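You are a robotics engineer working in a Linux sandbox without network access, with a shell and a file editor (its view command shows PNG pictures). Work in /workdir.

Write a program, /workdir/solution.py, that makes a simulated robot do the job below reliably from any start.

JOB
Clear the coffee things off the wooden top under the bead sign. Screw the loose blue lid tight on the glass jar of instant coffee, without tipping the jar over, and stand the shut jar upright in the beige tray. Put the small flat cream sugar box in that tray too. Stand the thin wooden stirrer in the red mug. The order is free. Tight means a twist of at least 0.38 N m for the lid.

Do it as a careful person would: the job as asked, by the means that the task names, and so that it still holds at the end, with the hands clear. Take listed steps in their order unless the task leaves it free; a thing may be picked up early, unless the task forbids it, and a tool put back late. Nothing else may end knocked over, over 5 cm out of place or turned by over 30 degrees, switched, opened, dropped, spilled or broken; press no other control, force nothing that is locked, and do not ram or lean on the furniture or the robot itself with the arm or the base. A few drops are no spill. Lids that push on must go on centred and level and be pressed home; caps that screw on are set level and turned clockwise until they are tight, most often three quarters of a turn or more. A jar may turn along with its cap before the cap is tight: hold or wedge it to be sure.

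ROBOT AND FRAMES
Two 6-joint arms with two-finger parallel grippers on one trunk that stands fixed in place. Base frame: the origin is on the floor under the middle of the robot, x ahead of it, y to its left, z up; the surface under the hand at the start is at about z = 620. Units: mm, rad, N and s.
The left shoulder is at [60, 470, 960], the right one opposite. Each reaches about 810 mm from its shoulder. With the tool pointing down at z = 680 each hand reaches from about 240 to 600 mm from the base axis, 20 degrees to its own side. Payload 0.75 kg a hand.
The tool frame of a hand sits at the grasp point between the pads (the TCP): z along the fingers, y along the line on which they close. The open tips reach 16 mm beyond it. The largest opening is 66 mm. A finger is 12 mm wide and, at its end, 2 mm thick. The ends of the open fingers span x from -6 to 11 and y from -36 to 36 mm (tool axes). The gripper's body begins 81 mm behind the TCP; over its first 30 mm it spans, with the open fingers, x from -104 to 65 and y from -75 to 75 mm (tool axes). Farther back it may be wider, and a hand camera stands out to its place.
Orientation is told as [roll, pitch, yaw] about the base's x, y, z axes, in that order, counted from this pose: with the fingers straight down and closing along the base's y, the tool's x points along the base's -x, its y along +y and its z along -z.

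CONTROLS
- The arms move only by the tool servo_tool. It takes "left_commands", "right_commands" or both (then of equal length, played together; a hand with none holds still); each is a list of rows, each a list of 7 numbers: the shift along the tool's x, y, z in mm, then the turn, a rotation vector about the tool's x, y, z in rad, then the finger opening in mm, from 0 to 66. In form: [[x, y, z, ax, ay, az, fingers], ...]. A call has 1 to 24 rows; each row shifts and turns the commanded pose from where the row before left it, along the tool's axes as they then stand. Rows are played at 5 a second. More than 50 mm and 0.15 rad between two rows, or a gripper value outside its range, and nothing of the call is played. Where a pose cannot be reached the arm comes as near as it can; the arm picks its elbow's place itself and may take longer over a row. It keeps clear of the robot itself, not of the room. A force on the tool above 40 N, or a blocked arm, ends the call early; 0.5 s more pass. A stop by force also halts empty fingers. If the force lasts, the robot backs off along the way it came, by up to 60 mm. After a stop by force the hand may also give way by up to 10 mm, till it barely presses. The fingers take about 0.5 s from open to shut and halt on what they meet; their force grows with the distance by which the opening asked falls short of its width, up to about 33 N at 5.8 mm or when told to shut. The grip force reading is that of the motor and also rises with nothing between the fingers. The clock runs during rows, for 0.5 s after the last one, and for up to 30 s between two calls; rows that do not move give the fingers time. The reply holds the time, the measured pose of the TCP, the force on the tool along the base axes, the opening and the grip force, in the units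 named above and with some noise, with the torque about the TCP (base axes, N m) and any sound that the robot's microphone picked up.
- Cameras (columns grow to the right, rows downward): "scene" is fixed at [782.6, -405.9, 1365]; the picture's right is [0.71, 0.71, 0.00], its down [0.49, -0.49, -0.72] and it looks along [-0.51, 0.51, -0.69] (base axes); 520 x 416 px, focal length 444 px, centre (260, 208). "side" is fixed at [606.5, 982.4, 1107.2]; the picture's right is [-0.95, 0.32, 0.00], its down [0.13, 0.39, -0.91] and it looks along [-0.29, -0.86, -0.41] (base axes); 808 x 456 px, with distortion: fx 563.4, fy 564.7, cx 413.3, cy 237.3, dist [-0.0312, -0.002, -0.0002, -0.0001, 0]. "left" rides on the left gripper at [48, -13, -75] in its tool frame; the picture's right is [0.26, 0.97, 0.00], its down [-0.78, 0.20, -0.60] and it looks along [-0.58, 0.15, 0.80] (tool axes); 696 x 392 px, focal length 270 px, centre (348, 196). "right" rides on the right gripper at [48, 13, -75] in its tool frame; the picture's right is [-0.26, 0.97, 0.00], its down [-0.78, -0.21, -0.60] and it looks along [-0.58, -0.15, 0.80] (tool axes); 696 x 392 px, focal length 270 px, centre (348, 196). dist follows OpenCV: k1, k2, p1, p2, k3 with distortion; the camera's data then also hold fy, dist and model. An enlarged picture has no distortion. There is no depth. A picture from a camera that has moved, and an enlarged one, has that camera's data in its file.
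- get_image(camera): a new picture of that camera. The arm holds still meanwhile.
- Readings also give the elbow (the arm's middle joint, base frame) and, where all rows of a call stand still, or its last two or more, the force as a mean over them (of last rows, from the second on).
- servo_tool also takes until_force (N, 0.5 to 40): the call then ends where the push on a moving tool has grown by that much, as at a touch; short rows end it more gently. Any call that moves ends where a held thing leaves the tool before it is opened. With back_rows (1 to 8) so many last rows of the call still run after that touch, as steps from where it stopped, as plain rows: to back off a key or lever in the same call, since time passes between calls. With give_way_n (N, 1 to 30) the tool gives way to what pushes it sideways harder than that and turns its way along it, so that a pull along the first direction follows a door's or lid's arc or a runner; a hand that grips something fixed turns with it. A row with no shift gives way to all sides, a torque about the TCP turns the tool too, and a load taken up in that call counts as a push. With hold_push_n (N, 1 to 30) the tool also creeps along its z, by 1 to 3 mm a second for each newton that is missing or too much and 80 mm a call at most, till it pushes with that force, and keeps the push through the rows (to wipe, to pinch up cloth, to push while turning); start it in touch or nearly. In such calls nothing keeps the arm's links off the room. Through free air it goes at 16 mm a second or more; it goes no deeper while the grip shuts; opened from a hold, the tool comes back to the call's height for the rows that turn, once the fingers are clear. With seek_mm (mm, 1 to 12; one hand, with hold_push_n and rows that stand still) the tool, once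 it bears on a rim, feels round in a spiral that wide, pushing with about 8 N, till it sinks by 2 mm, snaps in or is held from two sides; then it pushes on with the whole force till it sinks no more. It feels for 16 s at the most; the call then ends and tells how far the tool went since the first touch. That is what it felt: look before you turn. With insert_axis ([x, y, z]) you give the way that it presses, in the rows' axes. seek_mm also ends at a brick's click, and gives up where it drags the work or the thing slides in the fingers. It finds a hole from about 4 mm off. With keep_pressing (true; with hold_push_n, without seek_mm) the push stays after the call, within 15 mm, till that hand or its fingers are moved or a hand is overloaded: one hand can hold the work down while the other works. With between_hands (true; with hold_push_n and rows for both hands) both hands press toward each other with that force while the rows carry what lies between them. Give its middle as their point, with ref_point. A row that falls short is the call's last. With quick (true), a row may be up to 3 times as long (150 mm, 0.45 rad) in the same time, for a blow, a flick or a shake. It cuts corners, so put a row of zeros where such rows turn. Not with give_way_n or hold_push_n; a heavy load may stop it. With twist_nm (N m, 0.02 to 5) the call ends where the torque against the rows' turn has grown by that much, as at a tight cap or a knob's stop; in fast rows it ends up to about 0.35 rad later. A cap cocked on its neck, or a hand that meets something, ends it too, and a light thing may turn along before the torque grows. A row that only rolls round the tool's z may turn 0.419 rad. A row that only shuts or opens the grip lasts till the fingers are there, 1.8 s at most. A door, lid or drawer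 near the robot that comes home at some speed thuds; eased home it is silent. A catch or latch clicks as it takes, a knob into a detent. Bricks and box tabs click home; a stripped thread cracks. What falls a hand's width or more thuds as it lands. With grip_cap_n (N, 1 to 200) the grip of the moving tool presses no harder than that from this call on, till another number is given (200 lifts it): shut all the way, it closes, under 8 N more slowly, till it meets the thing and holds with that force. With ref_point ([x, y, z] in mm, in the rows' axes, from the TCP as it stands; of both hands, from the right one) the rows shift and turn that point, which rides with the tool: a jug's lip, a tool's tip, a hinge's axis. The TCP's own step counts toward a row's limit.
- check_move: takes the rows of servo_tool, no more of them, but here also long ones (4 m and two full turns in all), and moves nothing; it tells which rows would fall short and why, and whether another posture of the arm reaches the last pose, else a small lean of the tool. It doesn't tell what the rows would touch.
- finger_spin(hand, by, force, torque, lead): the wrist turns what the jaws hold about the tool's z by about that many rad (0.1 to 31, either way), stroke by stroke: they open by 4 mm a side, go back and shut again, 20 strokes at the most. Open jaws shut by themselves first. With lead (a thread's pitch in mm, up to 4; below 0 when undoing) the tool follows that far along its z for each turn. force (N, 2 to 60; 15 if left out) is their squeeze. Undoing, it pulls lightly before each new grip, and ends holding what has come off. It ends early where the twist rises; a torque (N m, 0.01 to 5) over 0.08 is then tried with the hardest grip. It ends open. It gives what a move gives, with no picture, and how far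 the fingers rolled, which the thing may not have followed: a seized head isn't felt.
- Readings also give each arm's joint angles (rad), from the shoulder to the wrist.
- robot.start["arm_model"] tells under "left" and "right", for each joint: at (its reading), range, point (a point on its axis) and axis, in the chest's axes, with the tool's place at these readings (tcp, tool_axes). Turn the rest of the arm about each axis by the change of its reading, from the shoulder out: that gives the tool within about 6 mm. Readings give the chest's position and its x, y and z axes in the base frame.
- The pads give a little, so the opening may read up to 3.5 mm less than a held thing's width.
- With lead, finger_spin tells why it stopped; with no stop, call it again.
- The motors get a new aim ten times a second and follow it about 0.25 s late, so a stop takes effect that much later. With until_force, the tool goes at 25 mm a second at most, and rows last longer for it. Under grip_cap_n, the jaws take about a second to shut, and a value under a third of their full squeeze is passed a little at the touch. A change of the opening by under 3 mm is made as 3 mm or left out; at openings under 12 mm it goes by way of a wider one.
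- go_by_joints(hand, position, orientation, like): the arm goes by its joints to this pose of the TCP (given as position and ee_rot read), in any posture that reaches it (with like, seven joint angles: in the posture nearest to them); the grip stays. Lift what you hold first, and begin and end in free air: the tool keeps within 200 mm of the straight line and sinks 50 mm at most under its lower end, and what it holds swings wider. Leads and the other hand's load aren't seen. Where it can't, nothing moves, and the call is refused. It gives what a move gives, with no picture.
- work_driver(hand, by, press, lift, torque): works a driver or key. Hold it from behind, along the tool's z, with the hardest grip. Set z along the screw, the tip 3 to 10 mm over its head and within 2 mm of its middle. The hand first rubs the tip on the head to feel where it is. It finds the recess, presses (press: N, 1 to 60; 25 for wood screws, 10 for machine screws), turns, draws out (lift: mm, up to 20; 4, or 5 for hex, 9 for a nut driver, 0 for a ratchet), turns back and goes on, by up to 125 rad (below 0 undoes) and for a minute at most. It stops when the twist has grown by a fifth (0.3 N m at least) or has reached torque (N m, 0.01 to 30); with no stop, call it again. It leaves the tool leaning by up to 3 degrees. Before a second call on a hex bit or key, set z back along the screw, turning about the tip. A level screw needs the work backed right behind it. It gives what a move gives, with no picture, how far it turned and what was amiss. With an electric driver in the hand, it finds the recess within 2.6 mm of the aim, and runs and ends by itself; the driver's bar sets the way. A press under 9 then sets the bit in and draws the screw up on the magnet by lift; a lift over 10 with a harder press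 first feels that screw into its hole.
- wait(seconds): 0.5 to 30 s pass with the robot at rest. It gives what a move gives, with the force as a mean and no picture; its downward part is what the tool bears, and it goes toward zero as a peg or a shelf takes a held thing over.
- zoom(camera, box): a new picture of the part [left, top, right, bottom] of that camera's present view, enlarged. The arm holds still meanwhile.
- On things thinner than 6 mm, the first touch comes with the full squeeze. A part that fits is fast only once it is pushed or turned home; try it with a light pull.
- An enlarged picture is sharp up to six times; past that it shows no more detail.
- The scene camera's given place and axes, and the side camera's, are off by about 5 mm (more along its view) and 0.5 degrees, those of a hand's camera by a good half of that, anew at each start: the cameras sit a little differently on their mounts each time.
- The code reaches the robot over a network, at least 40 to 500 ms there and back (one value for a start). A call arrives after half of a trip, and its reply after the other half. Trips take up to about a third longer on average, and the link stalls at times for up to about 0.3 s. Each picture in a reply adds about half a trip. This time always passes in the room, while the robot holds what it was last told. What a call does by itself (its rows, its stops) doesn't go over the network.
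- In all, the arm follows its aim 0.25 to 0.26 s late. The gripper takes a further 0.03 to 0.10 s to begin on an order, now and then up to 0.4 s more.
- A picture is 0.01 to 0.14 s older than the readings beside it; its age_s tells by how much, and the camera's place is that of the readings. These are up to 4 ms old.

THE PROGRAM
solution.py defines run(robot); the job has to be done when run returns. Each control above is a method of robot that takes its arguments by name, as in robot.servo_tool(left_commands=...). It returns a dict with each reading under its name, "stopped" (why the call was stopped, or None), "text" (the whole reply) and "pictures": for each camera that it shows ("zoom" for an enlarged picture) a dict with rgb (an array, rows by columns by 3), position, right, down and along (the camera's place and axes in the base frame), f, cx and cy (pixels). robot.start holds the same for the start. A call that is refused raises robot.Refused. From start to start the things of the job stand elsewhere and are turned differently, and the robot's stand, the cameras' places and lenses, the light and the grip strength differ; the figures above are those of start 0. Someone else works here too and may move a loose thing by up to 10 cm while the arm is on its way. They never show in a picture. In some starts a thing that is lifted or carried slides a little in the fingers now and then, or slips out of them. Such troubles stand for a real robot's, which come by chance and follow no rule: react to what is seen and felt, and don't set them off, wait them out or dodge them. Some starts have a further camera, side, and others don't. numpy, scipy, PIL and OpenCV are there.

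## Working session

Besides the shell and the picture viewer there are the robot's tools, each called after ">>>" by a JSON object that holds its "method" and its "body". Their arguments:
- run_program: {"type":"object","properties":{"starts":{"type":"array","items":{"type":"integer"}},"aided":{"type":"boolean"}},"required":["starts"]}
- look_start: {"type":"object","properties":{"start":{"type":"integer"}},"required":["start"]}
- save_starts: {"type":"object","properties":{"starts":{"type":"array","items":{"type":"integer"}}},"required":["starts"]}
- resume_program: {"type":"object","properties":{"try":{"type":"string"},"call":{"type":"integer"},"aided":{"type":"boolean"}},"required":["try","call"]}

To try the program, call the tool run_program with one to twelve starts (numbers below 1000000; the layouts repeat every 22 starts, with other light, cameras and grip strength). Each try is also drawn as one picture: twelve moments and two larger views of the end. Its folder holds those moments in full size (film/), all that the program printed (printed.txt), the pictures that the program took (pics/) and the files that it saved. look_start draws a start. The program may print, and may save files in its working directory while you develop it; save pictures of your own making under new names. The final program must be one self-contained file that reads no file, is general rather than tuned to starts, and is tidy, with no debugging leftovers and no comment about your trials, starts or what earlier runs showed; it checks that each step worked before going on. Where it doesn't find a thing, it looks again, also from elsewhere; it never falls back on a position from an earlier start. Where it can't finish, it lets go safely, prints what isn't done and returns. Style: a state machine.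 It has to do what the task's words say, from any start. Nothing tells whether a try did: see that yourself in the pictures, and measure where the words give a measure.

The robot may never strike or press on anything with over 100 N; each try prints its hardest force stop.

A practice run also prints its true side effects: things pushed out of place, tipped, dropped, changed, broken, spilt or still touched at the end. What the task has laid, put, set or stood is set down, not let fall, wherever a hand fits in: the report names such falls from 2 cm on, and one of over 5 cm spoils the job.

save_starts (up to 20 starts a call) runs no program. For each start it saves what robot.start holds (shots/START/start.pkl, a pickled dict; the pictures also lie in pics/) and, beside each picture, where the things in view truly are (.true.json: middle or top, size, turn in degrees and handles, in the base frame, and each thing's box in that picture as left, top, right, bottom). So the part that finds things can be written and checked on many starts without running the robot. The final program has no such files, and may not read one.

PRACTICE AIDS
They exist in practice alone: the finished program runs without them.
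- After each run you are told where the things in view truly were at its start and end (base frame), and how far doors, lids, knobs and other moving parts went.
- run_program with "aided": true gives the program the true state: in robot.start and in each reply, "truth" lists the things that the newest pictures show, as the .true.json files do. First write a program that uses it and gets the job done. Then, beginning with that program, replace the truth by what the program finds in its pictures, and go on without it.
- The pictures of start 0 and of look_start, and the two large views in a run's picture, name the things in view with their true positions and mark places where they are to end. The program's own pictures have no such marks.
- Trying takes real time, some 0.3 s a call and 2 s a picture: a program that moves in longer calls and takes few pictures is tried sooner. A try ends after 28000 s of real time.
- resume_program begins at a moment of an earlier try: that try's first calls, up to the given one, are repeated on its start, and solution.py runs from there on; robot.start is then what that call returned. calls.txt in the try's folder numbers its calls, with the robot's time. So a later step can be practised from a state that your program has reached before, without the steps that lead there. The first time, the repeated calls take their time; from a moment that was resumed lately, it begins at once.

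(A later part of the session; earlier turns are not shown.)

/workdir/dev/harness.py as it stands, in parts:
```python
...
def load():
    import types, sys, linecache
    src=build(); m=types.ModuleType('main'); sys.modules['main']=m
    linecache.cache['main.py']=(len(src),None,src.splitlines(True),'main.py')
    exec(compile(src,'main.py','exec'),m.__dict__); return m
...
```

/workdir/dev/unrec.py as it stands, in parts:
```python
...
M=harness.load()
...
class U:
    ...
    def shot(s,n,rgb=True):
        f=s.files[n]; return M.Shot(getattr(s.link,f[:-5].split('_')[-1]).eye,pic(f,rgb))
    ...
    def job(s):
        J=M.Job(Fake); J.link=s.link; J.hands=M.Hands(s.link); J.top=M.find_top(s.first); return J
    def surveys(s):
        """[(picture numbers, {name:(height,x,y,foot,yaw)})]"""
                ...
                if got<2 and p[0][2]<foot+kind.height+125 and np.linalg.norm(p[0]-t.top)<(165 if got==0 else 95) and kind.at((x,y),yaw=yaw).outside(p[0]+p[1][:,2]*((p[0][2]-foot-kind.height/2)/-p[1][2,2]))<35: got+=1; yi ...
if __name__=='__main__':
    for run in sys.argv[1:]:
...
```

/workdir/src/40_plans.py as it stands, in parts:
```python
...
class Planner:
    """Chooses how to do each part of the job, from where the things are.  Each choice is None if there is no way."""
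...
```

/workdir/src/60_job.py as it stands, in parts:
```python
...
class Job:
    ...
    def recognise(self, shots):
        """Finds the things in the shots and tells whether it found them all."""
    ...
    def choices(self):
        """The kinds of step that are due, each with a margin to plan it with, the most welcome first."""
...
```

>>> {"method": "run_program", "body": {"starts": [67,68,69,70,71,73,74,75,76,77,81,88]}}

```text
start 67: the program ran to its end; ended at 647 s after 476 calls; force stops 0; side effects: none; picture: runs/059_start67/film.png
truly, at the start (base frame, mm): coffee jar middle [311.0, 96.0, 701.0], turned -14.0 degrees; wooden stirrer middle [384.0, -304.0, 622.0], turned -149.0 degrees; staff mug0 top [543.0, -69.0, 626.0], turned 9.0 degrees; finished work tray top [365.0, 383.0, 622.0], turned -51.0 degrees; sugar box middle [445.0, -9.0, 626.0], turned 93.0 degrees; lid middle [310.0, -40.0, 633.0], turned -90.0 degrees; mug middle [561.0, -66.0, 668.0], turned 9.0 degrees; finished work tray middle [365.0, 383.0, 640.0], turned -51.0 degrees; star charm middle [787.0, 229.0, 853.0], turned -88.0 degrees; star charm middle [785.0, 265.0, 853.0], turned 148.0 degrees; round bead middle [787.0, 167.0, 860.0], turned 165.0 degrees; button middle [787.0, 327.0, 853.0], turned -105.0 degrees; round bead middle [787.0, 133.0, 860.0], turned -71.0 degrees; button middle [787.0, 361.0, 853.0], turned 131.0 degrees; star charm middle [818.0, 230.0, 853.0], turned 179.0 degrees; star charm middle [820.0, 263.0, 853.0], turned -57.0 degrees
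truly, at the end (base frame, mm): coffee jar middle [324.0, 417.0, 705.0], turned 19.0 degrees; wooden stirrer middle [562.0, -61.0, 688.0], turned -154.0 degrees; staff mug0 top [543.0, -69.0, 626.0], turned 9.0 degrees; finished work tray top [365.0, 383.0, 622.0], turned -51.0 degrees; sugar box middle [400.0, 338.0, 630.0], turned -3.0 degrees; lid middle [324.0, 417.0, 778.0], turned 170.0 degrees; finished work tray middle [365.0, 383.0, 640.0], turned -51.0 degrees; capsule machine crank middle [580.0, -630.0, 901.0], turned to 0.0 degrees (shut 0.0, open 1110.0); hopper capsule middle [649.0, -570.0, 1065.0], turned -91.0 degrees; hopper capsule middle [700.0, -570.0, 1065.0], turned -90.0 degrees
truly, parts that move: top plan chest drawer slides from 0 (shut) to 613 (open) mm: 0 at the start, 0 to 0 on the way, 0 at the end; top third small parts cabinet drawer slides from 0 (shut) to 125 (open) mm: 0 at the start, 0 to 0 on the way, 0 at the end; top right small parts cabinet drawer slides from 0 (shut) to 125 (open) mm: 0 at the start, 0 to 0 on the way, 0 at the end; top second small parts cabinet drawer slides from 0 (shut) to 125 (open) mm: 0 at the start, 0 to 0 on the way, 0 at the end; second third small parts cabinet drawer slides from 0 (shut) to 125 (open) mm: 0 at the start, 0 to 0 on the way, 0 at the end; second right small parts cabinet drawer slides from 0 (shut) to 125 (open) mm: 0 at the start, 0 to 0 on the way, 0 at the end; second top third small parts cabinet drawer slides from 0 (shut) to 125 (open) mm: 0 at the start, 0 to 0 on the way, 0 at the end; second top second small parts cabinet drawer slides from 0 (shut) to 125 (open) mm: 0 at the start, 0 to 0 on the way, 0 at the end
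Setback: the left arm was stopped: stopped in row 12 (left hand): the held thing left the tool; the commanded pose is now the measured one.
The job is done.

start 68: the program ran to its end; ended at 630 s after 506 calls; force stops 0; side effects: none; picture: runs/059_start68/film.png
truly, at the start (base frame, mm): coffee jar middle [358.0, 73.0, 701.0], turned 113.0 degrees; wooden stirrer middle [415.0, -317.0, 622.0], turned 93.0 degrees; staff mug0 top [574.0, -128.0, 626.0], turned -92.0 degrees; finished work tray top [454.0, 354.0, 622.0], turned -40.0 degrees; sugar box middle [516.0, 97.0, 626.0], turned 170.0 degrees; lid middle [360.0, -90.0, 633.0], turned -90.0 degrees; finished work tray middle [454.0, 354.0, 640.0], turned -40.0 degrees; mug middle [573.0, -147.0, 668.0], turned -92.0 degrees
truly, at the end (base frame, mm): coffee jar middle [414.0, 393.0, 705.0], turned 137.0 degrees; wooden stirrer middle [595.0, -127.0, 689.0], turned 8.0 degrees; staff mug0 top [574.0, -128.0, 626.0], turned -93.0 degrees; finished work tray top [454.0, 354.0, 622.0], turned -40.0 degrees; sugar box middle [499.0, 319.0, 630.0], turned -109.0 degrees; lid middle [414.0, 393.0, 778.0], turned 81.0 degrees; finished work tray middle [454.0, 354.0, 640.0], turned -40.0 degrees; mug middle [573.0, -147.0, 668.0], turned -93.0 degrees
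truly, parts that move: top plan chest drawer slides from 0 (shut) to 613 (open) mm: 0 at the start, 0 to 0 on the way, 0 at the end; top left small parts cabinet drawer slides from 0 (shut) to 125 (open) mm: 0 at the start, 0 to 0 on the way, 0 at the end; top second small parts cabinet drawer slides from 0 (shut) to 125 (open) mm: 0 at the start, 0 to 0 on the way, 0 at the end; second plan chest drawer slides from 0 (shut) to 613 (open) mm: -0 at the start, -0 to -0 on the way, -0 at the end; third plan chest drawer slides from 0 (shut) to 613 (open) mm: 0 at the start, 0 to 0 on the way, 0 at the end
Setback: the sugar box is not where it was expected.
Setback: the right arm was stopped: stopped in row 5 (right hand): the held thing left the tool; the commanded pose is now the measured one.
The job is done.

start 69: the program ran to its end; ended at 518 s after 419 calls; force stops 0; side effects: none; picture: runs/059_start69/film.png
truly, at the start (base frame, mm): coffee jar middle [301.0, 68.0, 701.0], turned 172.0 degrees; wooden stirrer middle [320.0, -324.0, 622.0], turned 104.0 degrees; staff mug0 top [596.0, -153.0, 626.0], turned -156.0 degrees; finished work tray top [515.0, 318.0, 622.0], turned -60.0 degrees; sugar box middle [411.0, 107.0, 626.0], turned 85.0 degrees; finished work tray middle [515.0, 318.0, 640.0], turned -60.0 degrees; lid middle [310.0, -40.0, 633.0], turned -90.0 degrees; mug middle [579.0, -161.0, 668.0], turned -156.0 degrees; star charm middle [787.0, 229.0, 853.0], turned -88.0 degrees; star charm middle [785.0, 265.0, 853.0], turned 148.0 degrees; round bead middle [787.0, 167.0, 860.0], turned 165.0 degrees; button middle [787.0, 327.0, 853.0], turned -105.0 degrees; round bead middle [787.0, 133.0, 860.0], turned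 -71.0 degrees; button middle [787.0, 230.0, 780.0], turned -156.0 degrees; button middle [787.0, 264.0, 780.0], turned 80.0 degrees; button middle [787.0, 361.0, 853.0], turned 131.0 degrees
truly, at the end (base frame, mm): coffee jar middle [487.0, 368.0, 705.0], turned -163.0 degrees; wooden stirrer middle [614.0, -142.0, 688.0], turned 39.0 degrees; staff mug0 top [596.0, -153.0, 626.0], turned -156.0 degrees; finished work tray top [515.0, 318.0, 622.0], turned -60.0 degrees; sugar box middle [544.0, 271.0, 630.0], turned 158.0 degrees; lid middle [487.0, 368.0, 778.0], turned 81.0 degrees; capsule machine crank middle [580.0, -630.0, 901.0], turned to 0.0 degrees (shut 0.0, open 1110.0); finished work tray middle [515.0, 318.0, 640.0], turned -60.0 degrees; mug middle [579.0, -161.0, 668.0], turned -156.0 degrees
truly, parts that move: top third small parts cabinet drawer slides from 0 (shut) to 125 (open) mm: 0 at the start, 0 to 0 on the way, 0 at the end; top right small parts cabinet drawer slides from 0 (shut) to 125 (open) mm: 0 at the start, 0 to 0 on the way, 0 at the end; top second small parts cabinet drawer slides from 0 (shut) to 125 (open) mm: 0 at the start, 0 to 0 on the way, 0 at the end; capsule machine crank turns from 0 (shut) to 1110 (open) degrees: 0 at the start, 0 to 0 on the way, 0 at the end; top left small parts cabinet drawer slides from 0 (shut) to 125 (open) mm: 0 at the start, 0 to 0 on the way, 0 at the end; second top right small parts cabinet drawer slides from 0 (shut) to 125 (open) mm: 0 at the start, 0 to 0 on the way, 0 at the end; top plan chest drawer slides from 0 (shut) to 613 (open) mm: 0 at the start, 0 to 0 on the way, 0 at the end; second plan chest drawer slides from 0 (shut) to 613 (open) mm: -0 at the start, -0 to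 -0 on the way, -0 at the end
The job is done.

start 70: the program ran to its end; ended at 583 s after 474 calls; force stops 0; side effects: none; picture: runs/059_start70/film.png
truly, at the start (base frame, mm): coffee jar middle [343.0, 34.0, 701.0], turned 71.0 degrees; wooden stirrer middle [373.0, -408.0, 622.0], turned 46.0 degrees; staff mug0 top [592.0, -178.0, 626.0], turned 38.0 degrees; finished work tray top [418.0, 325.0, 622.0], turned 40.0 degrees; sugar box middle [488.0, -57.0, 626.0], turned 15.0 degrees; lid middle [310.0, -140.0, 633.0], turned -90.0 degrees; mug middle [607.0, -167.0, 668.0], turned 38.0 degrees; finished work tray middle [418.0, 325.0, 640.0], turned 40.0 degrees; star charm middle [787.0, 129.0, 853.0], turned -88.0 degrees; round bead middle [787.0, 67.0, 860.0], turned 165.0 degrees; star charm middle [785.0, 165.0, 853.0], turned 148.0 degrees; letter R bead middle [786.0, -106.0, 859.0], turned -62.0 degrees; letter S bead middle [786.0, -169.0, 859.0], turned -98.0 degrees; letter R bead middle [786.0, -72.0, 859.0], turned -98.0 degrees; letter S bead middle [786.0, -203.0, 859.0], turned -62.0 degrees; round bead middle [787.0, 33.0, 860.0], turned -71.0 degrees
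truly, at the end (base frame, mm): coffee jar middle [464.0, 378.0, 705.0], turned 101.0 degrees; wooden stirrer middle [598.0, -176.0, 680.0], turned 26.0 degrees; staff mug0 top [592.0, -178.0, 626.0], turned 38.0 degrees; finished work tray top [418.0, 325.0, 622.0], turned 40.0 degrees; sugar box middle [388.0, 296.0, 630.0], turned -167.0 degrees; lid middle [464.0, 378.0, 778.0], turned 168.0 degrees; finished work tray middle [418.0, 325.0, 640.0], turned 40.0 degrees; mug middle [607.0, -167.0, 668.0], turned 38.0 degrees
truly, parts that move: top second small parts cabinet drawer slides from 0 (shut) to 125 (open) mm: 0 at the start, 0 to 0 on the way, 0 at the end; top third small parts cabinet drawer slides from 0 (shut) to 125 (open) mm: 0 at the start, 0 to 0 on the way, 0 at the end; top left small parts cabinet drawer slides from 0 (shut) to 125 (open) mm: 0 at the start, 0 to 0 on the way, 0 at the end; top plan chest drawer slides from 0 (shut) to 613 (open) mm: 0 at the start, 0 to 0 on the way, 0 at the end; second left small parts cabinet drawer slides from 0 (shut) to 125 (open) mm: 0 at the start, 0 to 0 on the way, 0 at the end; second second small parts cabinet drawer slides from 0 (shut) to 125 (open) mm: 0 at the start, 0 to 0 on the way, 0 at the end; second plan chest drawer slides from 0 (shut) to 613 (open) mm: -0 at the start, -0 to -0 on the way, -0 at the end; third plan chest drawer slides from 0 (shut) to 613 (open) mm: 0 at the start, 0 to 0 on the way, 0 at the end
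The job is done.

start 71: the program ran to its end; ended at 734 s after 462 calls; force stops 0; side effects: none; picture: runs/059_start71/film.png
truly, at the start (base frame, mm): coffee jar middle [264.0, 69.0, 701.0], turned -71.0 degrees; wooden stirrer middle [283.0, -276.0, 622.0], turned -175.0 degrees; staff mug0 top [449.0, -234.0, 626.0], turned -150.0 degrees; finished work tray top [544.0, 359.0, 622.0], turned 80.0 degrees; sugar box middle [506.0, 61.0, 626.0], turned -153.0 degrees; mug middle [433.0, -243.0, 668.0], turned -150.0 degrees; finished work tray middle [544.0, 359.0, 640.0], turned 80.0 degrees; button middle [787.0, 361.0, 853.0], turned 131.0 degrees; button middle [787.0, 327.0, 853.0], turned -105.0 degrees; round bead middle [787.0, 424.0, 860.0], turned -122.0 degrees; star charm middle [785.0, 265.0, 853.0], turned 148.0 degrees; round bead middle [787.0, 458.0, 860.0], turned 114.0 degrees; star charm middle [787.0, 229.0, 853.0], turned -88.0 degrees; round bead middle [787.0, 361.0, 787.0], turned 63.0 degrees; round bead middle [787.0, 327.0, 787.0], turned -173.0 degrees; lid middle [310.0, -40.0, 633.0], turned -90.0 degrees
truly, at the end (base frame, mm): coffee jar middle [552.0, 409.0, 705.0], turned -5.0 degrees; wooden stirrer middle [469.0, -220.0, 689.0], turned -144.0 degrees; staff mug0 top [449.0, -234.0, 626.0], turned -150.0 degrees; finished work tray top [542.0, 359.0, 622.0], turned 80.0 degrees; sugar box middle [533.0, 310.0, 630.0], turned -152.0 degrees; lid middle [552.0, 409.0, 778.0], turned 97.0 degrees; mug middle [433.0, -243.0, 668.0], turned -150.0 degrees; hopper capsule middle [649.0, -570.0, 1065.0], turned -91.0 degrees; finished work tray middle [542.0, 359.0, 640.0], turned 80.0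 degrees; hopper capsule middle [649.0, -620.0, 1065.0], turned -90.0 degrees
truly, parts that move: top third small parts cabinet drawer slides from 0 (shut) to 125 (open) mm: 0 at the start, 0 to 0 on the way, 0 at the end; top right small parts cabinet drawer slides from 0 (shut) to 125 (open) mm: 0 at the start, 0 to 0 on the way, 0 at the end; top second small parts cabinet drawer slides from 0 (shut) to 125 (open) mm: 0 at the start, 0 to 0 on the way, 0 at the end; top left small parts cabinet drawer slides from 0 (shut) to 125 (open) mm: 0 at the start, 0 to 0 on the way, 0 at the end; second second small parts cabinet drawer slides from 0 (shut) to 125 (open) mm: 0 at the start, 0 to 0 on the way, 0 at the end; second top right small parts cabinet drawer slides from 0 (shut) to 125 (open) mm: 0 at the start, 0 to 0 on the way, 0 at the end; capsule machine crank turns from 0 (shut) to 1110 (open) degrees: 0 at the start, 0 to 0 on the way, 0 at the end; top plan chest drawer slides from 0 (shut) to 613 (open) mm: 0 at the start, 0 to 0 on the way, 0 at the end
Setback: the stirrer is not where it was expected.
The job is done.

start 73: the program ran to its end; ended at 584 s after 426 calls; force stops 0; side effects: none; picture: runs/059_start73/film.png
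truly, at the start (base frame, mm): coffee jar middle [359.0, 121.0, 701.0], turned -57.0 degrees; wooden stirrer middle [363.0, -198.0, 622.0], turned -90.0 degrees; staff mug0 top [487.0, -182.0, 626.0], turned 106.0 degrees; finished work tray top [455.0, 340.0, 622.0], turned 85.0 degrees; sugar box middle [559.0, 120.0, 626.0], turned 110.0 degrees; mug middle [482.0, -164.0, 668.0], turned 106.0 degrees; lid middle [360.0, 10.0, 633.0], turned -90.0 degrees; finished work tray middle [455.0, 340.0, 640.0], turned 85.0 degrees
truly, at the end (base frame, mm): coffee jar middle [463.0, 396.0, 705.0], turned -37.0 degrees; wooden stirrer middle [502.0, -168.0, 689.0], turned -139.0 degrees; staff mug0 top [487.0, -182.0, 626.0], turned 106.0 degrees; finished work tray top [455.0, 340.0, 622.0], turned 85.0 degrees; sugar box middle [455.0, 272.0, 630.0], turned 104.0 degrees; lid middle [463.0, 396.0, 777.0], turned 134.0 degrees; mug middle [482.0, -164.0, 668.0], turned 106.0 degrees; finished work tray middle [455.0, 340.0, 640.0], turned 85.0 degrees; capsule machine crank middle [630.0, -580.0, 901.0], turned to 0.0 degrees (shut 0.0, open 1110.0); hopper capsule middle [699.0, -519.0, 1065.0], turned -91.0 degrees; hopper capsule middle [699.0, -570.0, 1065.0], turned -90.0 degrees
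truly, parts that move: top right small parts cabinet drawer slides from 0 (shut) to 125 (open) mm: 0 at the start, 0 to 0 on the way, 0 at the end; top third small parts cabinet drawer slides from 0 (shut) to 125 (open) mm: 0 at the start, 0 to 0 on the way, 0 at the end; second top third small parts cabinet drawer slides from 0 (shut) to 125 (open) mm: 0 at the start, 0 to 0 on the way, 0 at the end; second top right small parts cabinet drawer slides from 0 (shut) to 125 (open) mm: 0 at the start, 0 to 0 on the way, 0 at the end; top plan chest drawer slides from 0 (shut) to 613 (open) mm: 0 at the start, 0 to 0 on the way, 0 at the end; capsule machine crank turns from 0 (shut) to 1110 (open) degrees: 0 at the start, 0 to 0 on the way, 0 at the end; top second small parts cabinet drawer slides from 0 (shut) to 125 (open) mm: 0 at the start, 0 to 0 on the way, 0 at the end; second plan chest drawer slides from 0 (shut) to 613 (open) mm: -0 at the start, -0 to -0 on the way, -0 at the end
The job is done.

start 74: the program ran to its end; ended at 607 s after 451 calls; force stops 0; side effects: none; picture: runs/059_start74/film.png
truly, at the start (base frame, mm): coffee jar middle [335.0, 101.0, 701.0], turned 24.0 degrees; wooden stirrer middle [317.0, -241.0, 622.0], turned -18.0 degrees; staff mug0 top [443.0, -109.0, 626.0], turned -177.0 degrees; finished work tray top [363.0, 309.0, 622.0], turned -176.0 degrees; sugar box middle [606.0, 177.0, 626.0], turned 5.0 degrees; button middle [787.0, 327.0, 853.0], turned -105.0 degrees; button middle [787.0, 361.0, 853.0], turned 131.0 degrees; star charm middle [785.0, 265.0, 853.0], turned 148.0 degrees; star charm middle [787.0, 229.0, 853.0], turned -88.0 degrees; round bead middle [787.0, 424.0, 860.0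], turned -122.0 degrees; finished work tray middle [363.0, 309.0, 640.0], turned -176.0 degrees; round bead middle [787.0, 327.0, 787.0], turned -173.0 degrees; round bead middle [787.0, 458.0, 860.0], turned 114.0 degrees; round bead middle [787.0, 361.0, 787.0], turned 63.0 degrees; round bead middle [787.0, 167.0, 860.0], turned 165.0 degrees; button middle [820.0, 327.0, 853.0], turned 162.0 degrees
truly, at the end (base frame, mm): coffee jar middle [299.0, 322.0, 708.0], turned 23.0 degrees; wooden stirrer middle [448.0, -104.0, 680.0], turned 38.0 degrees; staff mug0 top [443.0, -109.0, 626.0], turned -177.0 degrees; finished work tray top [370.0, 307.0, 622.0], turned -176.0 degrees; sugar box middle [358.0, 282.0, 630.0], turned -55.0 degrees; lid middle [294.0, 330.0, 780.0], turned 163.0 degrees; finished work tray middle [370.0, 307.0, 640.0], turned -176.0 degrees; capsule machine crank middle [580.0, -630.0, 901.0], turned to 0.0 degrees (shut 0.0, open 1110.0); mug middle [424.0, -110.0, 668.0], turned -177.0 degrees; hopper capsule middle [649.0, -570.0, 1065.0], turned -91.0 degrees; hopper capsule middle [649.0, -620.0, 1065.0], turned -90.0 degrees
truly, parts that move: top third small parts cabinet drawer slides from 0 (shut) to 125 (open) mm: 0 at the start, 0 to 0 on the way, 0 at the end; top plan chest drawer slides from 0 (shut) to 613 (open) mm: 0 at the start, 0 to 0 on the way, 0 at the end; second top second small parts cabinet drawer slides from 0 (shut) to 125 (open) mm: 0 at the start, 0 to 0 on the way, 0 at the end; second top third small parts cabinet drawer slides from 0 (shut) to 125 (open) mm: 0 at the start, 0 to 0 on the way, 0 at the end; capsule machine crank turns from 0 (shut) to 1110 (open) degrees: 0 at the start, 0 to 0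 on the way, 0 at the end; top second small parts cabinet drawer slides from 0 (shut) to 125 (open) mm: 0 at the start, 0 to 0 on the way, 0 at the end; top left small parts cabinet drawer slides from 0 (shut) to 125 (open) mm: 0 at the start, 0 to 0 on the way, 0 at the end; second top right small parts cabinet drawer slides from 0 (shut) to 125 (open) mm: 0 at the start, 0 to 0 on the way, 0 at the end
Setback: the right arm was stopped: stopped in row 6 (right hand): the held thing left the tool; the commanded pose is now the measured one.
The job is done.

start 75: the program ran to its end; ended at 582 s after 435 calls; force stops 0; side effects: none; picture: runs/059_start75/film.png
truly, at the start (base frame, mm): coffee jar middle [465.0, 99.0, 701.0], turned -27.0 degrees; wooden stirrer middle [372.0, -286.0, 622.0], turned 78.0 degrees; staff mug0 top [506.0, -170.0, 626.0], turned 11.0 degrees; finished work tray top [393.0, 353.0, 622.0], turned 123.0 degrees; sugar box middle [446.0, 6.0, 626.0], turned 84.0 degrees; mug middle [524.0, -166.0, 668.0], turned 11.0 degrees; lid middle [310.0, -40.0, 633.0], turned -90.0 degrees; letter S bead middle [786.0, -103.0, 859.0], turned -62.0 degrees; letter T bead middle [786.0, -200.0, 859.0], turned -62.0 degrees; finished work tray middle [393.0, 353.0, 640.0], turned 123.0 degrees; letter R bead middle [786.0, -6.0, 859.0], turned -62.0 degrees; letter M bead middle [786.0, -103.0, 786.0], turned -62.0 degrees; letter N bead middle [786.0, -166.0, 786.0], turned -98.0 degrees; letter M bead middle [786.0, -69.0, 786.0], turned -98.0 degrees; letter N bead middle [786.0, -200.0, 786.0], turned -62.0 degrees; letter L bead middle [786.0, -6.0, 786.0], turned -62.0 degrees
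truly, at the end (base frame, mm): coffee jar middle [366.0, 404.0, 705.0], turned -15.0 degrees; wooden stirrer middle [526.0, -160.0, 687.0], turned 29.0 degrees; staff mug0 top [506.0, -170.0, 626.0], turned 11.0 degrees; finished work tray top [393.0, 353.0, 622.0], turned 123.0 degrees; sugar box middle [424.0, 304.0, 630.0], turned 179.0 degrees; lid middle [366.0, 404.0, 777.0], turned 138.0 degrees; finished work tray middle [393.0, 353.0, 640.0], turned 123.0 degrees; mug middle [524.0, -166.0, 668.0], turned 11.0 degrees; hopper capsule middle [700.0, -570.0, 1065.0], turned -90.0 degrees
truly, parts that move: second top second small parts cabinet drawer slides from 0 (shut) to 125 (open) mm: 0 at the start, 0 to 0 on the way, 0 at the end; second top right small parts cabinet drawer slides from 0 (shut) to 125 (open) mm: 0 at the start, 0 to 0 on the way, 0 at the end; second top third small parts cabinet drawer slides from 0 (shut) to 125 (open) mm: 0 at the start, 0 to 0 on the way, 0 at the end; top plan chest drawer slides from 0 (shut) to 613 (open) mm: 0 at the start, 0 to 0 on the way, 0 at the end; second plan chest drawer slides from 0 (shut) to 613 (open) mm: -0 at the start, -0 to -0 on the way, -0 at the end; third plan chest drawer slides from 0 (shut) to 613 (open) mm: 0 at the start, 0 to 0 on the way, 0 at the end; capsule machine crank turns from 0 (shut) to 1110 (open) degrees: 0 at the start, 0 to 0 on the way, 0 at the end; second second right small parts cabinet drawer slides from 0 (shut) to 125 (open) mm: 0 at the start, 0 to 0 on the way, 0 at the end
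The job is done.

start 76: the program ran to its end; ended at 699 s after 542 calls; force stops 0; side effects: none; picture: runs/059_start76/film.png
truly, at the start (base frame, mm): coffee jar middle [447.0, -24.0, 701.0], turned 7.0 degrees; wooden stirrer middle [393.0, -355.0, 622.0], turned -35.0 degrees; staff mug0 top [596.0, -254.0, 626.0], turned 30.0 degrees; finished work tray top [452.0, 247.0, 622.0], turned 126.0 degrees; sugar box middle [541.0, -117.0, 626.0], turned -107.0 degrees; finished work tray middle [452.0, 247.0, 640.0], turned 126.0 degrees; lid middle [310.0, -140.0, 633.0], turned -90.0 degrees; star charm middle [787.0, 129.0, 853.0], turned -88.0 degrees; round bead middle [787.0, 67.0, 860.0], turned 165.0 degrees; star charm middle [785.0, 165.0, 853.0], turned 148.0 degrees; round bead middle [787.0, 33.0, 860.0], turned -71.0 degrees; button middle [787.0, 227.0, 853.0], turned -105.0 degrees; mug middle [612.0, -245.0, 668.0], turned 30.0 degrees; button middle [787.0, 130.0, 780.0], turned -156.0 degrees; button middle [787.0, 261.0, 853.0], turned 131.0 degrees; button middle [787.0, 164.0, 780.0], turned 80.0 degrees
truly, at the end (base frame, mm): coffee jar middle [422.0, 298.0, 705.0], turned 25.0 degrees; wooden stirrer middle [617.0, -250.0, 687.0], turned -162.0 degrees; staff mug0 top [596.0, -254.0, 626.0], turned 30.0 degrees; finished work tray top [452.0, 247.0, 622.0], turned 126.0 degrees; sugar box middle [486.0, 202.0, 630.0], turned 167.0 degrees; lid middle [422.0, 298.0, 777.0], turned 70.0 degrees; finished work tray middle [452.0, 247.0, 640.0], turned 126.0 degrees; mug middle [612.0, -245.0, 668.0], turned 30.0 degrees
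truly, parts that move: top second small parts cabinet drawer slides from 0 (shut) to 125 (open) mm: 0 at the start, 0 to 0 on the way, 0 at the end; top third small parts cabinet drawer slides from 0 (shut) to 125 (open) mm: 0 at the start, 0 to 0 on the way, 0 at the end; top plan chest drawer slides from 0 (shut) to 613 (open) mm: 0 at the start, 0 to 0 on the way, 0 at the end; second top left small parts cabinet drawer slides from 0 (shut) to 125 (open) mm: 0 at the start, 0 to 0 on the way, 0 at the end; second top second small parts cabinet drawer slides from 0 (shut) to 125 (open) mm: 0 at the start, 0 to 0 on the way, 0 at the end; second second left small parts cabinet drawer slides from 0 (shut) to 125 (open) mm: 0 at the start, 0 to 0 on the way, 0 at the end; top left small parts cabinet drawer slides from 0 (shut) to 125 (open) mm: 0 at the start, 0 to 0 on the way, 0 at the end; second left small parts cabinet drawer slides from 0 (shut) to 125 (open) mm: 0 at the start, 0 to 0 on the way, 0 at the end
Setback: the lid did not go over the neck.
The job is done.

start 77: the program ran to its end; ended at 758 s after 564 calls; force stops 0; side effects: none; picture: runs/059_start77/film.png
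truly, at the start (base frame, mm): coffee jar middle [355.0, -72.0, 701.0], turned 116.0 degrees; wooden stirrer middle [373.0, -272.0, 622.0], turned 23.0 degrees; staff mug0 top [543.0, -313.0, 626.0], turned -161.0 degrees; finished work tray top [499.0, 271.0, 622.0], turned 99.0 degrees; sugar box middle [593.0, -173.0, 626.0], turned 57.0 degrees; mug middle [525.0, -319.0, 668.0], turned -161.0 degrees; letter T bead middle [836.0, -316.0, 859.0], turned -98.0 degrees; letter T bead middle [836.0, -350.0, 859.0], turned -62.0 degrees; letter S bead middle [836.0, -253.0, 859.0], turned -62.0 degrees; letter U bead middle [836.0, -413.0, 859.0], turned -98.0 degrees; lid middle [360.0, -190.0, 633.0], turned -90.0 degrees; letter S bead middle [836.0, -219.0, 859.0], turned -98.0 degrees; letter U bead middle [836.0, -447.0, 859.0], turned -62.0 degrees; letter N bead middle [836.0, -316.0, 786.0], turned -98.0 degrees; letter N bead middle [836.0, -350.0, 786.0], turned -62.0 degrees; letter T bead middle [869.0, -316.0, 859.0], turned -53.0 degrees
truly, at the end (base frame, mm): coffee jar middle [493.0, 326.0, 705.0], turned 157.0 degrees; wooden stirrer middle [565.0, -323.0, 690.0], turned -20.0 degrees; staff mug0 top [543.0, -313.0, 626.0], turned -161.0 degrees; finished work tray top [499.0, 271.0, 622.0], turned 99.0 degrees; sugar box middle [512.0, 203.0, 630.0], turned 153.0 degrees; lid middle [493.0, 326.0, 777.0], turned 76.0 degrees; mug middle [525.0, -319.0, 668.0], turned -161.0 degrees; finished work tray middle [499.0, 271.0, 640.0], turned 99.0 degrees
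truly, parts that move: top second small parts cabinet drawer slides from 0 (shut) to 125 (open) mm: 0 at the start, 0 to 0 on the way, 0 at the end; top left small parts cabinet drawer slides from 0 (shut) to 125 (open) mm: 0 at the start, 0 to 0 on the way, 0 at the end; top plan chest drawer slides from 0 (shut) to 613 (open) mm: 0 at the start, 0 to 0 on the way, 0 at the end; second plan chest drawer slides from 0 (shut) to 613 (open) mm: -0 at the start, -0 to -0 on the way, -0 at the end; third plan chest drawer slides from 0 (shut) to 613 (open) mm: 0 at the start, 0 to 0 on the way, 0 at the end; second left small parts cabinet drawer slides from 0 (shut) to 125 (open) mm: 0 at the start, 0 to 0 on the way, 0 at the end; third left small parts cabinet drawer slides from 0 (shut) to 125 (open) mm: 0 at the start, 0 to 0 on the way, 0 at the end; second top left small parts cabinet drawer slides from 0 (shut) to 125 (open) mm: 0 at the start, 0 to 0 on the way, 0 at the end
Setback: the right arm was stopped: stopped in row 5 (right hand): the held thing left the tool; the commanded pose is now the measured one.
Setback: the right arm was stopped: stopped in row 4 (right hand): the held thing left the tool; the commanded pose is now the measured one.
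The job is done.

start 81: the program ran to its end; ended at 689 s after 470 calls; force stops 0; side effects: ready tray was pushed out of place; picture: runs/059_start81/film.png
truly, at the start (base frame, mm): coffee jar middle [338.0, 171.0, 701.0], turned -80.0 degrees; wooden stirrer middle [304.0, -173.0, 622.0], turned -4.0 degrees; staff mug0 top [512.0, 64.0, 626.0], turned -155.0 degrees; finished work tray top [432.0, 394.0, 622.0], turned -137.0 degrees; sugar box middle [594.0, 161.0, 626.0], turned 112.0 degrees; lid middle [310.0, 60.0, 633.0], turned -90.0 degrees; finished work tray middle [432.0, 394.0, 640.0], turned -137.0 degrees; mug middle [495.0, 56.0, 668.0], turned -155.0 degrees; star charm middle [787.0, 329.0, 853.0], turned -88.0 degrees; star charm middle [785.0, 365.0, 853.0], turned 148.0 degrees; round bead middle [787.0, 267.0, 860.0], turned 165.0 degrees; button middle [787.0, 427.0, 853.0], turned -105.0 degrees; round bead middle [787.0, 233.0, 860.0], turned -71.0 degrees; button middle [787.0, 461.0, 853.0], turned 131.0 degrees; button middle [787.0, 330.0, 780.0], turned -156.0 degrees
truly, at the end (base frame, mm): coffee jar middle [440.0, 488.0, 705.0], turned -69.0 degrees; wooden stirrer middle [529.0, 73.0, 688.0], turned 29.0 degrees; staff mug0 top [512.0, 64.0, 626.0], turned -155.0 degrees; finished work tray top [396.0, 453.0, 622.0], turned -138.0 degrees; sugar box middle [387.0, 398.0, 630.0], turned -151.0 degrees; lid middle [440.0, 488.0, 778.0], turned 133.0 degrees; capsule machine crank middle [580.0, -530.0, 901.0], turned to 0.0 degrees (shut 0.0, open 1110.0); finished work tray middle [396.0, 453.0, 640.0], turned -138.0 degrees; hopper capsule middle [649.0, -470.0, 1065.0], turned -91.0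 degrees; hopper capsule middle [700.0, -470.0, 1065.0], turned -90.0 degrees; hopper capsule middle [649.0, -620.0, 1065.0], turned -91.0 degrees
truly, parts that move: capsule machine crank turns from 0 (shut) to 1110 (open) degrees: 0 at the start, 0 to 0 on the way, 0 at the end; top plan chest drawer slides from 0 (shut) to 613 (open) mm: 0 at the start, 0 to 0 on the way, 0 at the end; second top third small parts cabinet drawer slides from 0 (shut) to 125 (open) mm: 0 at the start, 0 to 0 on the way, 0 at the end; second top right small parts cabinet drawer slides from 0 (shut) to 125 (open) mm: 0 at the start, 0 to 0 on the way, 0 at the end; second plan chest drawer slides from 0 (shut) to 613 (open) mm: -0 at the start, -0 to -0 on the way, -0 at the end; top right small parts cabinet drawer slides from 0 (shut) to 125 (open) mm: 0 at the start, 0 to 0 on the way, 0 at the end; third plan chest drawer slides from 0 (shut) to 613 (open) mm: 0 at the start, 0 to 0 on the way, 0 at the end; second top second small parts cabinet drawer slides from 0 (shut) to 125 (open) mm: 0 at the start, 0 to 0 on the way, 0 at the end
The job is done.

start 88: the program ran to its end; ended at 710 s after 441 calls; force stops 0; side effects: none; picture: runs/059_start88/film.png
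truly, at the start (base frame, mm): coffee jar middle [256.0, 176.0, 701.0], turned 21.0 degrees; wooden stirrer middle [470.0, -134.0, 622.0], turned -174.0 degrees; staff mug0 top [362.0, -33.0, 626.0], turned -2.0 degrees; finished work tray top [361.0, 405.0, 622.0], turned -40.0 degrees; sugar box middle [619.0, 189.0, 626.0], turned -34.0 degrees; mug middle [381.0, -34.0, 668.0], turned -2.0 degrees; lid middle [310.0, 60.0, 633.0], turned -90.0 degrees; finished work tray middle [361.0, 405.0, 640.0], turned -40.0 degrees; star charm middle [785.0, 365.0, 853.0], turned 148.0 degrees; star charm middle [787.0, 329.0, 853.0], turned -88.0 degrees; button middle [787.0, 427.0, 853.0], turned -105.0 degrees
truly, at the end (base frame, mm): coffee jar middle [313.0, 452.0, 705.0], turned 51.0 degrees; wooden stirrer middle [365.0, -27.0, 680.0], turned 60.0 degrees; staff mug0 top [362.0, -33.0, 626.0], turned -2.0 degrees; finished work tray top [361.0, 405.0, 622.0], turned -40.0 degrees; sugar box middle [397.0, 349.0, 630.0], turned -83.0 degrees; lid middle [313.0, 452.0, 778.0], turned 122.0 degrees; capsule machine crank middle [580.0, -530.0, 901.0], turned to 0.0 degrees (shut 0.0, open 1110.0); finished work tray middle [361.0, 405.0, 640.0], turned -40.0 degrees; hopper capsule middle [649.0, -470.0, 1065.0], turned -91.0 degrees; hopper capsule middle [649.0, -520.0, 1065.0], turned -90.0 degrees; hopper capsule middle [674.0, -495.0, 1100.0], turned -90.0 degrees; hopper capsule middle [700.0, -470.0, 1065.0], turned -90.0 degrees; mug middle [381.0, -34.0, 668.0], turned -2.0 degrees; hopper capsule middle [674.0, -545.0, 1100.0], turned -89.0 degrees
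truly, parts that move: capsule machine crank turns from 0 (shut) to 1110 (open) degrees: 0 at the start, 0 to 0 on the way, 0 at the end; top right small parts cabinet drawer slides from 0 (shut) to 125 (open) mm: 0 at the start, 0 to 0 on the way, 0 at the end; top third small parts cabinet drawer slides from 0 (shut) to 125 (open) mm: 0 at the start, 0 to 0 on the way, 0 at the end; second top left small parts cabinet drawer slides from 0 (shut) to 125 (open) mm: 0 at the start, 0 to 0 on the way, 0 at the end; second top right small parts cabinet drawer slides from 0 (shut) to 125 (open) mm: 0 at the start, 0 to 0 on the way, 0 at the end; top plan chest drawer slides from 0 (shut) to 613 (open) mm: 0 at the start, 0 to 0 on the way, 0 at the end; second top third small parts cabinet drawer slides from 0 (shut) to 125 (open) mm: 0 at the start, 0 to 0 on the way, 0 at the end; second plan chest drawer slides from 0 (shut) to 613 (open) mm: -0 at the start, -0 to -0 on the way, -0 at the end
The job is done.
```

```bash
cd /workdir; cat dev/lows.py; cd dev; (python3 unrec.py 059_start81 & python3 unrec.py 059_start74; wait); python3 - <<'E'
import pickle,numpy as np
for r in ('059_start81','059_start74'):
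    print(r)
    for g,T in pickle.load(open(f'/workdir/runs/{r}/surveys.pkl','rb')):
        print(g[0],g[-1],' '.join(f"{k[:5]}({v[1]:.0f},{v[2]:.0f},{v[3]:.0f}{'' if k in('jar','lid','mug') else ',%.0f'%np.degrees(v[4])})" for k,v in T.items() if k!='handle'))
E
```

```text
"""lows.py RUN [n0 n1] [zmax] -> t.png: the pictures taken from low down"""
import sys,glob,json,cv2,numpy as np,os
run=sys.argv[1]; n0,n1=(int(sys.argv[2]),int(sys.argv[3])) if len(sys.argv)>3 else (0,9999); zmax=float(sys.argv[4]) if len(sys.argv)>4 else 900
ims=[]
for f in sorted(glob.glob(f'/workdir/runs/{run}/pics/*.json')):
    n=int(os.path.basename(f).split('_')[0]); d=json.load(open(f))
    if n0<=n<=n1 and d['position'][2]<zmax:
        im=cv2.resize(cv2.imread(f[:-4]+'png'),(348,196),interpolation=cv2.INTER_AREA)
        cv2.putText(im,os.path.basename(f)[:-5]+' '+str(np.round(d['position']).astype(int)),(3,190),0,.45,(0,255,255),1); ims.append(im)
print(len(ims)); ims=ims[:24]; ims+=[np.zeros_like(ims[0])]*(-len(ims)%4)
cv2.imwrite('/workdir/dev/t.png',np.vstack([np.hstack(ims[i:i+4]) for i in range(0,len(ims),4)]))
059_start81 9 [362, 364, 421, 423] [472, 474]
059_start74 9 [50, 52] [407, 409, 451, 454]
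059_start81
5 41 tray(442,394,620,43) mug(522,62,620) jar(347,171,620) lid(319,60,620) sugar(603,161,620,21) stirr(313,-174,620,176)
85 100 tray(443,394,620,43) mug(522,62,620) jar(405,117,620) lid(319,60,620) sugar(603,160,620,21) stirr(313,-174,620,176)
142 156 tray(443,394,620,43) mug(522,62,620) jar(405,117,620) lid(303,51,620) sugar(603,161,620,21) stirr(313,-174,620,176)
210 224 tray(443,394,620,43) mug(522,62,620) jar(404,122,620) sugar(603,160,620,21) stirr(313,-174,620,176)
284 297 tray(443,394,620,43) mug(522,62,620) jar(408,120,620) sugar(603,160,620,21) stirr(313,-174,620,176)
337 350 tray(443,394,620,43) mug(522,62,620) jar(484,430,624) sugar(603,161,620,22) stirr(313,-174,620,176)
397 410 tray(403,451,620,41) mug(522,62,620) jar(446,485,624) sugar(594,154,620,130) stirr(313,-174,620,176)
449 463 tray(407,454,620,41) mug(522,62,620) jar(449,486,624) sugar(397,398,624,119) stirr(313,-174,620,176)
501 515 tray(407,454,620,41) mug(522,62,620) jar(449,487,624) sugar(396,398,624,119) stirr(522,62,626,0)
059_start74
5 40 tray(365,314,620,5) mug(449,-103,620) jar(342,106,620) lid(315,-35,620) sugar(608,183,620,96) stirr(323,-236,620,163)
81 96 tray(362,318,620,5) mug(450,-103,620) jar(338,106,620) lid(315,-35,620) sugar(350,293,624,35) stirr(324,-236,620,163)
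140 154 tray(362,318,620,5) mug(450,-103,620) jar(378,115,620) lid(315,-36,620) sugar(350,293,624,35) stirr(324,-236,620,163)
197 211 tray(362,318,620,5) mug(450,-103,620) jar(378,115,620) lid(303,5,620) sugar(350,293,624,36) stirr(323,-236,620,163)
261 275 tray(362,318,620,5) mug(449,-103,620) jar(373,117,620) sugar(350,293,624,36) stirr(324,-236,620,163)
332 345 tray(362,318,620,5) mug(449,-103,620) jar(375,115,620) sugar(350,293,624,35) stirr(324,-236,620,163)
384 398 tray(371,312,620,5) mug(450,-103,620) jar(295,334,624) sugar(360,287,624,36) stirr(323,-236,620,163)
428 442 tray(371,313,620,5) mug(449,-103,620) jar(295,334,624) sugar(360,287,624,35) stirr(327,-251,620,164)
480 493 tray(371,312,620,5) mug(450,-103,620) jar(295,334,624) sugar(360,287,624,36) stirr(450,-103,626,0)
```

View /workdir/runs/059_start81/film.png

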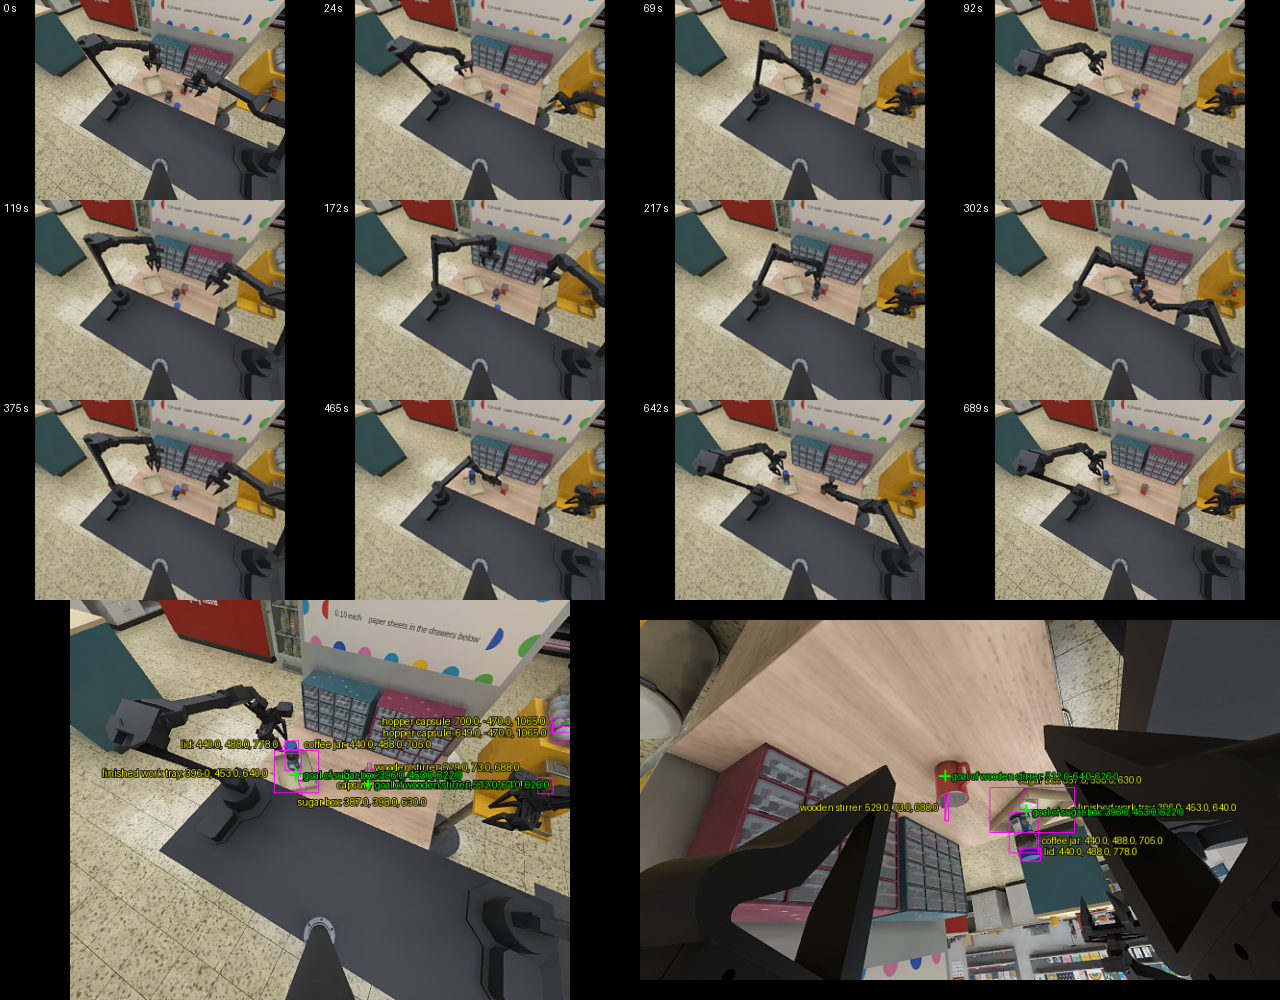

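```bash
cd /workdir/dev && cat > t_replan.py <<'E'
"""t_replan.py RUN K [tight]: the plan after survey K of an unrecorded run"""
from unrec import *
def replan(run,k,tight):
    u=U(run); J=u.job(); g,T=u.surveys()[k]
    with contextlib.redirect_stdout(io.StringIO()): J.recognise([u.shot(n) for n in g])
    J.tight=tight; J.set_down={'jar','sugar box'}
    for step,m in J.choices():
        p=step(M.Planner(u.link,J.things,m))
        if p: break
    print(step.__name__,m,p.pick.round(2),*([p.arm.side,p.lift,p.place.round(2)] if isinstance(p,M.Transfer) else []))
    return u,J,p
if __name__=='__main__': replan(sys.argv[1],int(sys.argv[2]),len(sys.argv)>3)
E
python3 t_replan.py 059_start81 5 t; python3 t_replan.py 059_start81 6 t; python3 t_replan.py 059_start74 0;  python3 t_replan.py 059_start74 5 t; rm -f t.png; python3 lows.py 059_start81 351 396 1100; sed -n 351,392p ../runs/059_start81/calls.txt | awk '{printf "%s:%s:%s ", $1,$2,substr($4,1,3)}'
```

```text
box_relay 10.0 [603.22 160.83 629.5    0.85   0.22] left 34 [350.   125.   629.5    0.85  -1.52]
box_to_tray 12.0 [593.72 153.5  629.5    0.6   -0.33] left 85 [389.06 402.61 633.5    0.6    2.28]
box_to_tray 24.0 [607.16 194.43 629.5    0.6   -0.49] left 85 [365.91 300.3  633.5    0.6   -1.9 ]
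jar_to_tray 12.0 [374.74 115.22 763.     0.     0.  ] left 58 [289.87 339.97 767.     0.     0.  ]
8
351:519.1:go_ 352:520.2:ser 353:520.4:get 354:520.7:get 355:522.7:ser 356:524.6:ser 357:524.8:get 358:525.1:get 359:527.3:ser 360:529.4:ser 361:529.6:get 362:529.9:get 363:532.1:ser 364:534.2:ser 365:534.4:get 366:534.7:get 367:539.7:go_ 368:541.6:go_ 369:543.5:go_ 370:545.4:go_ 371:547.0:go_ 372:548.4:go_ 373:548.5:get 374:548.9:get 375:550.9:ser 376:551.1:get 377:553.1:ser 378:553.3:get 379:554.3:ser 380:555.9:ser 381:559.5:ser 382:561.1:ser 383:566.7:ser 384:567.8:ser 385:568.0:get 386:568.3:get 387:570.1:ser 388:571.2:ser 389:572.9:ser 390:573.1:get 391:573.4:get 392:575.0:ser 
```

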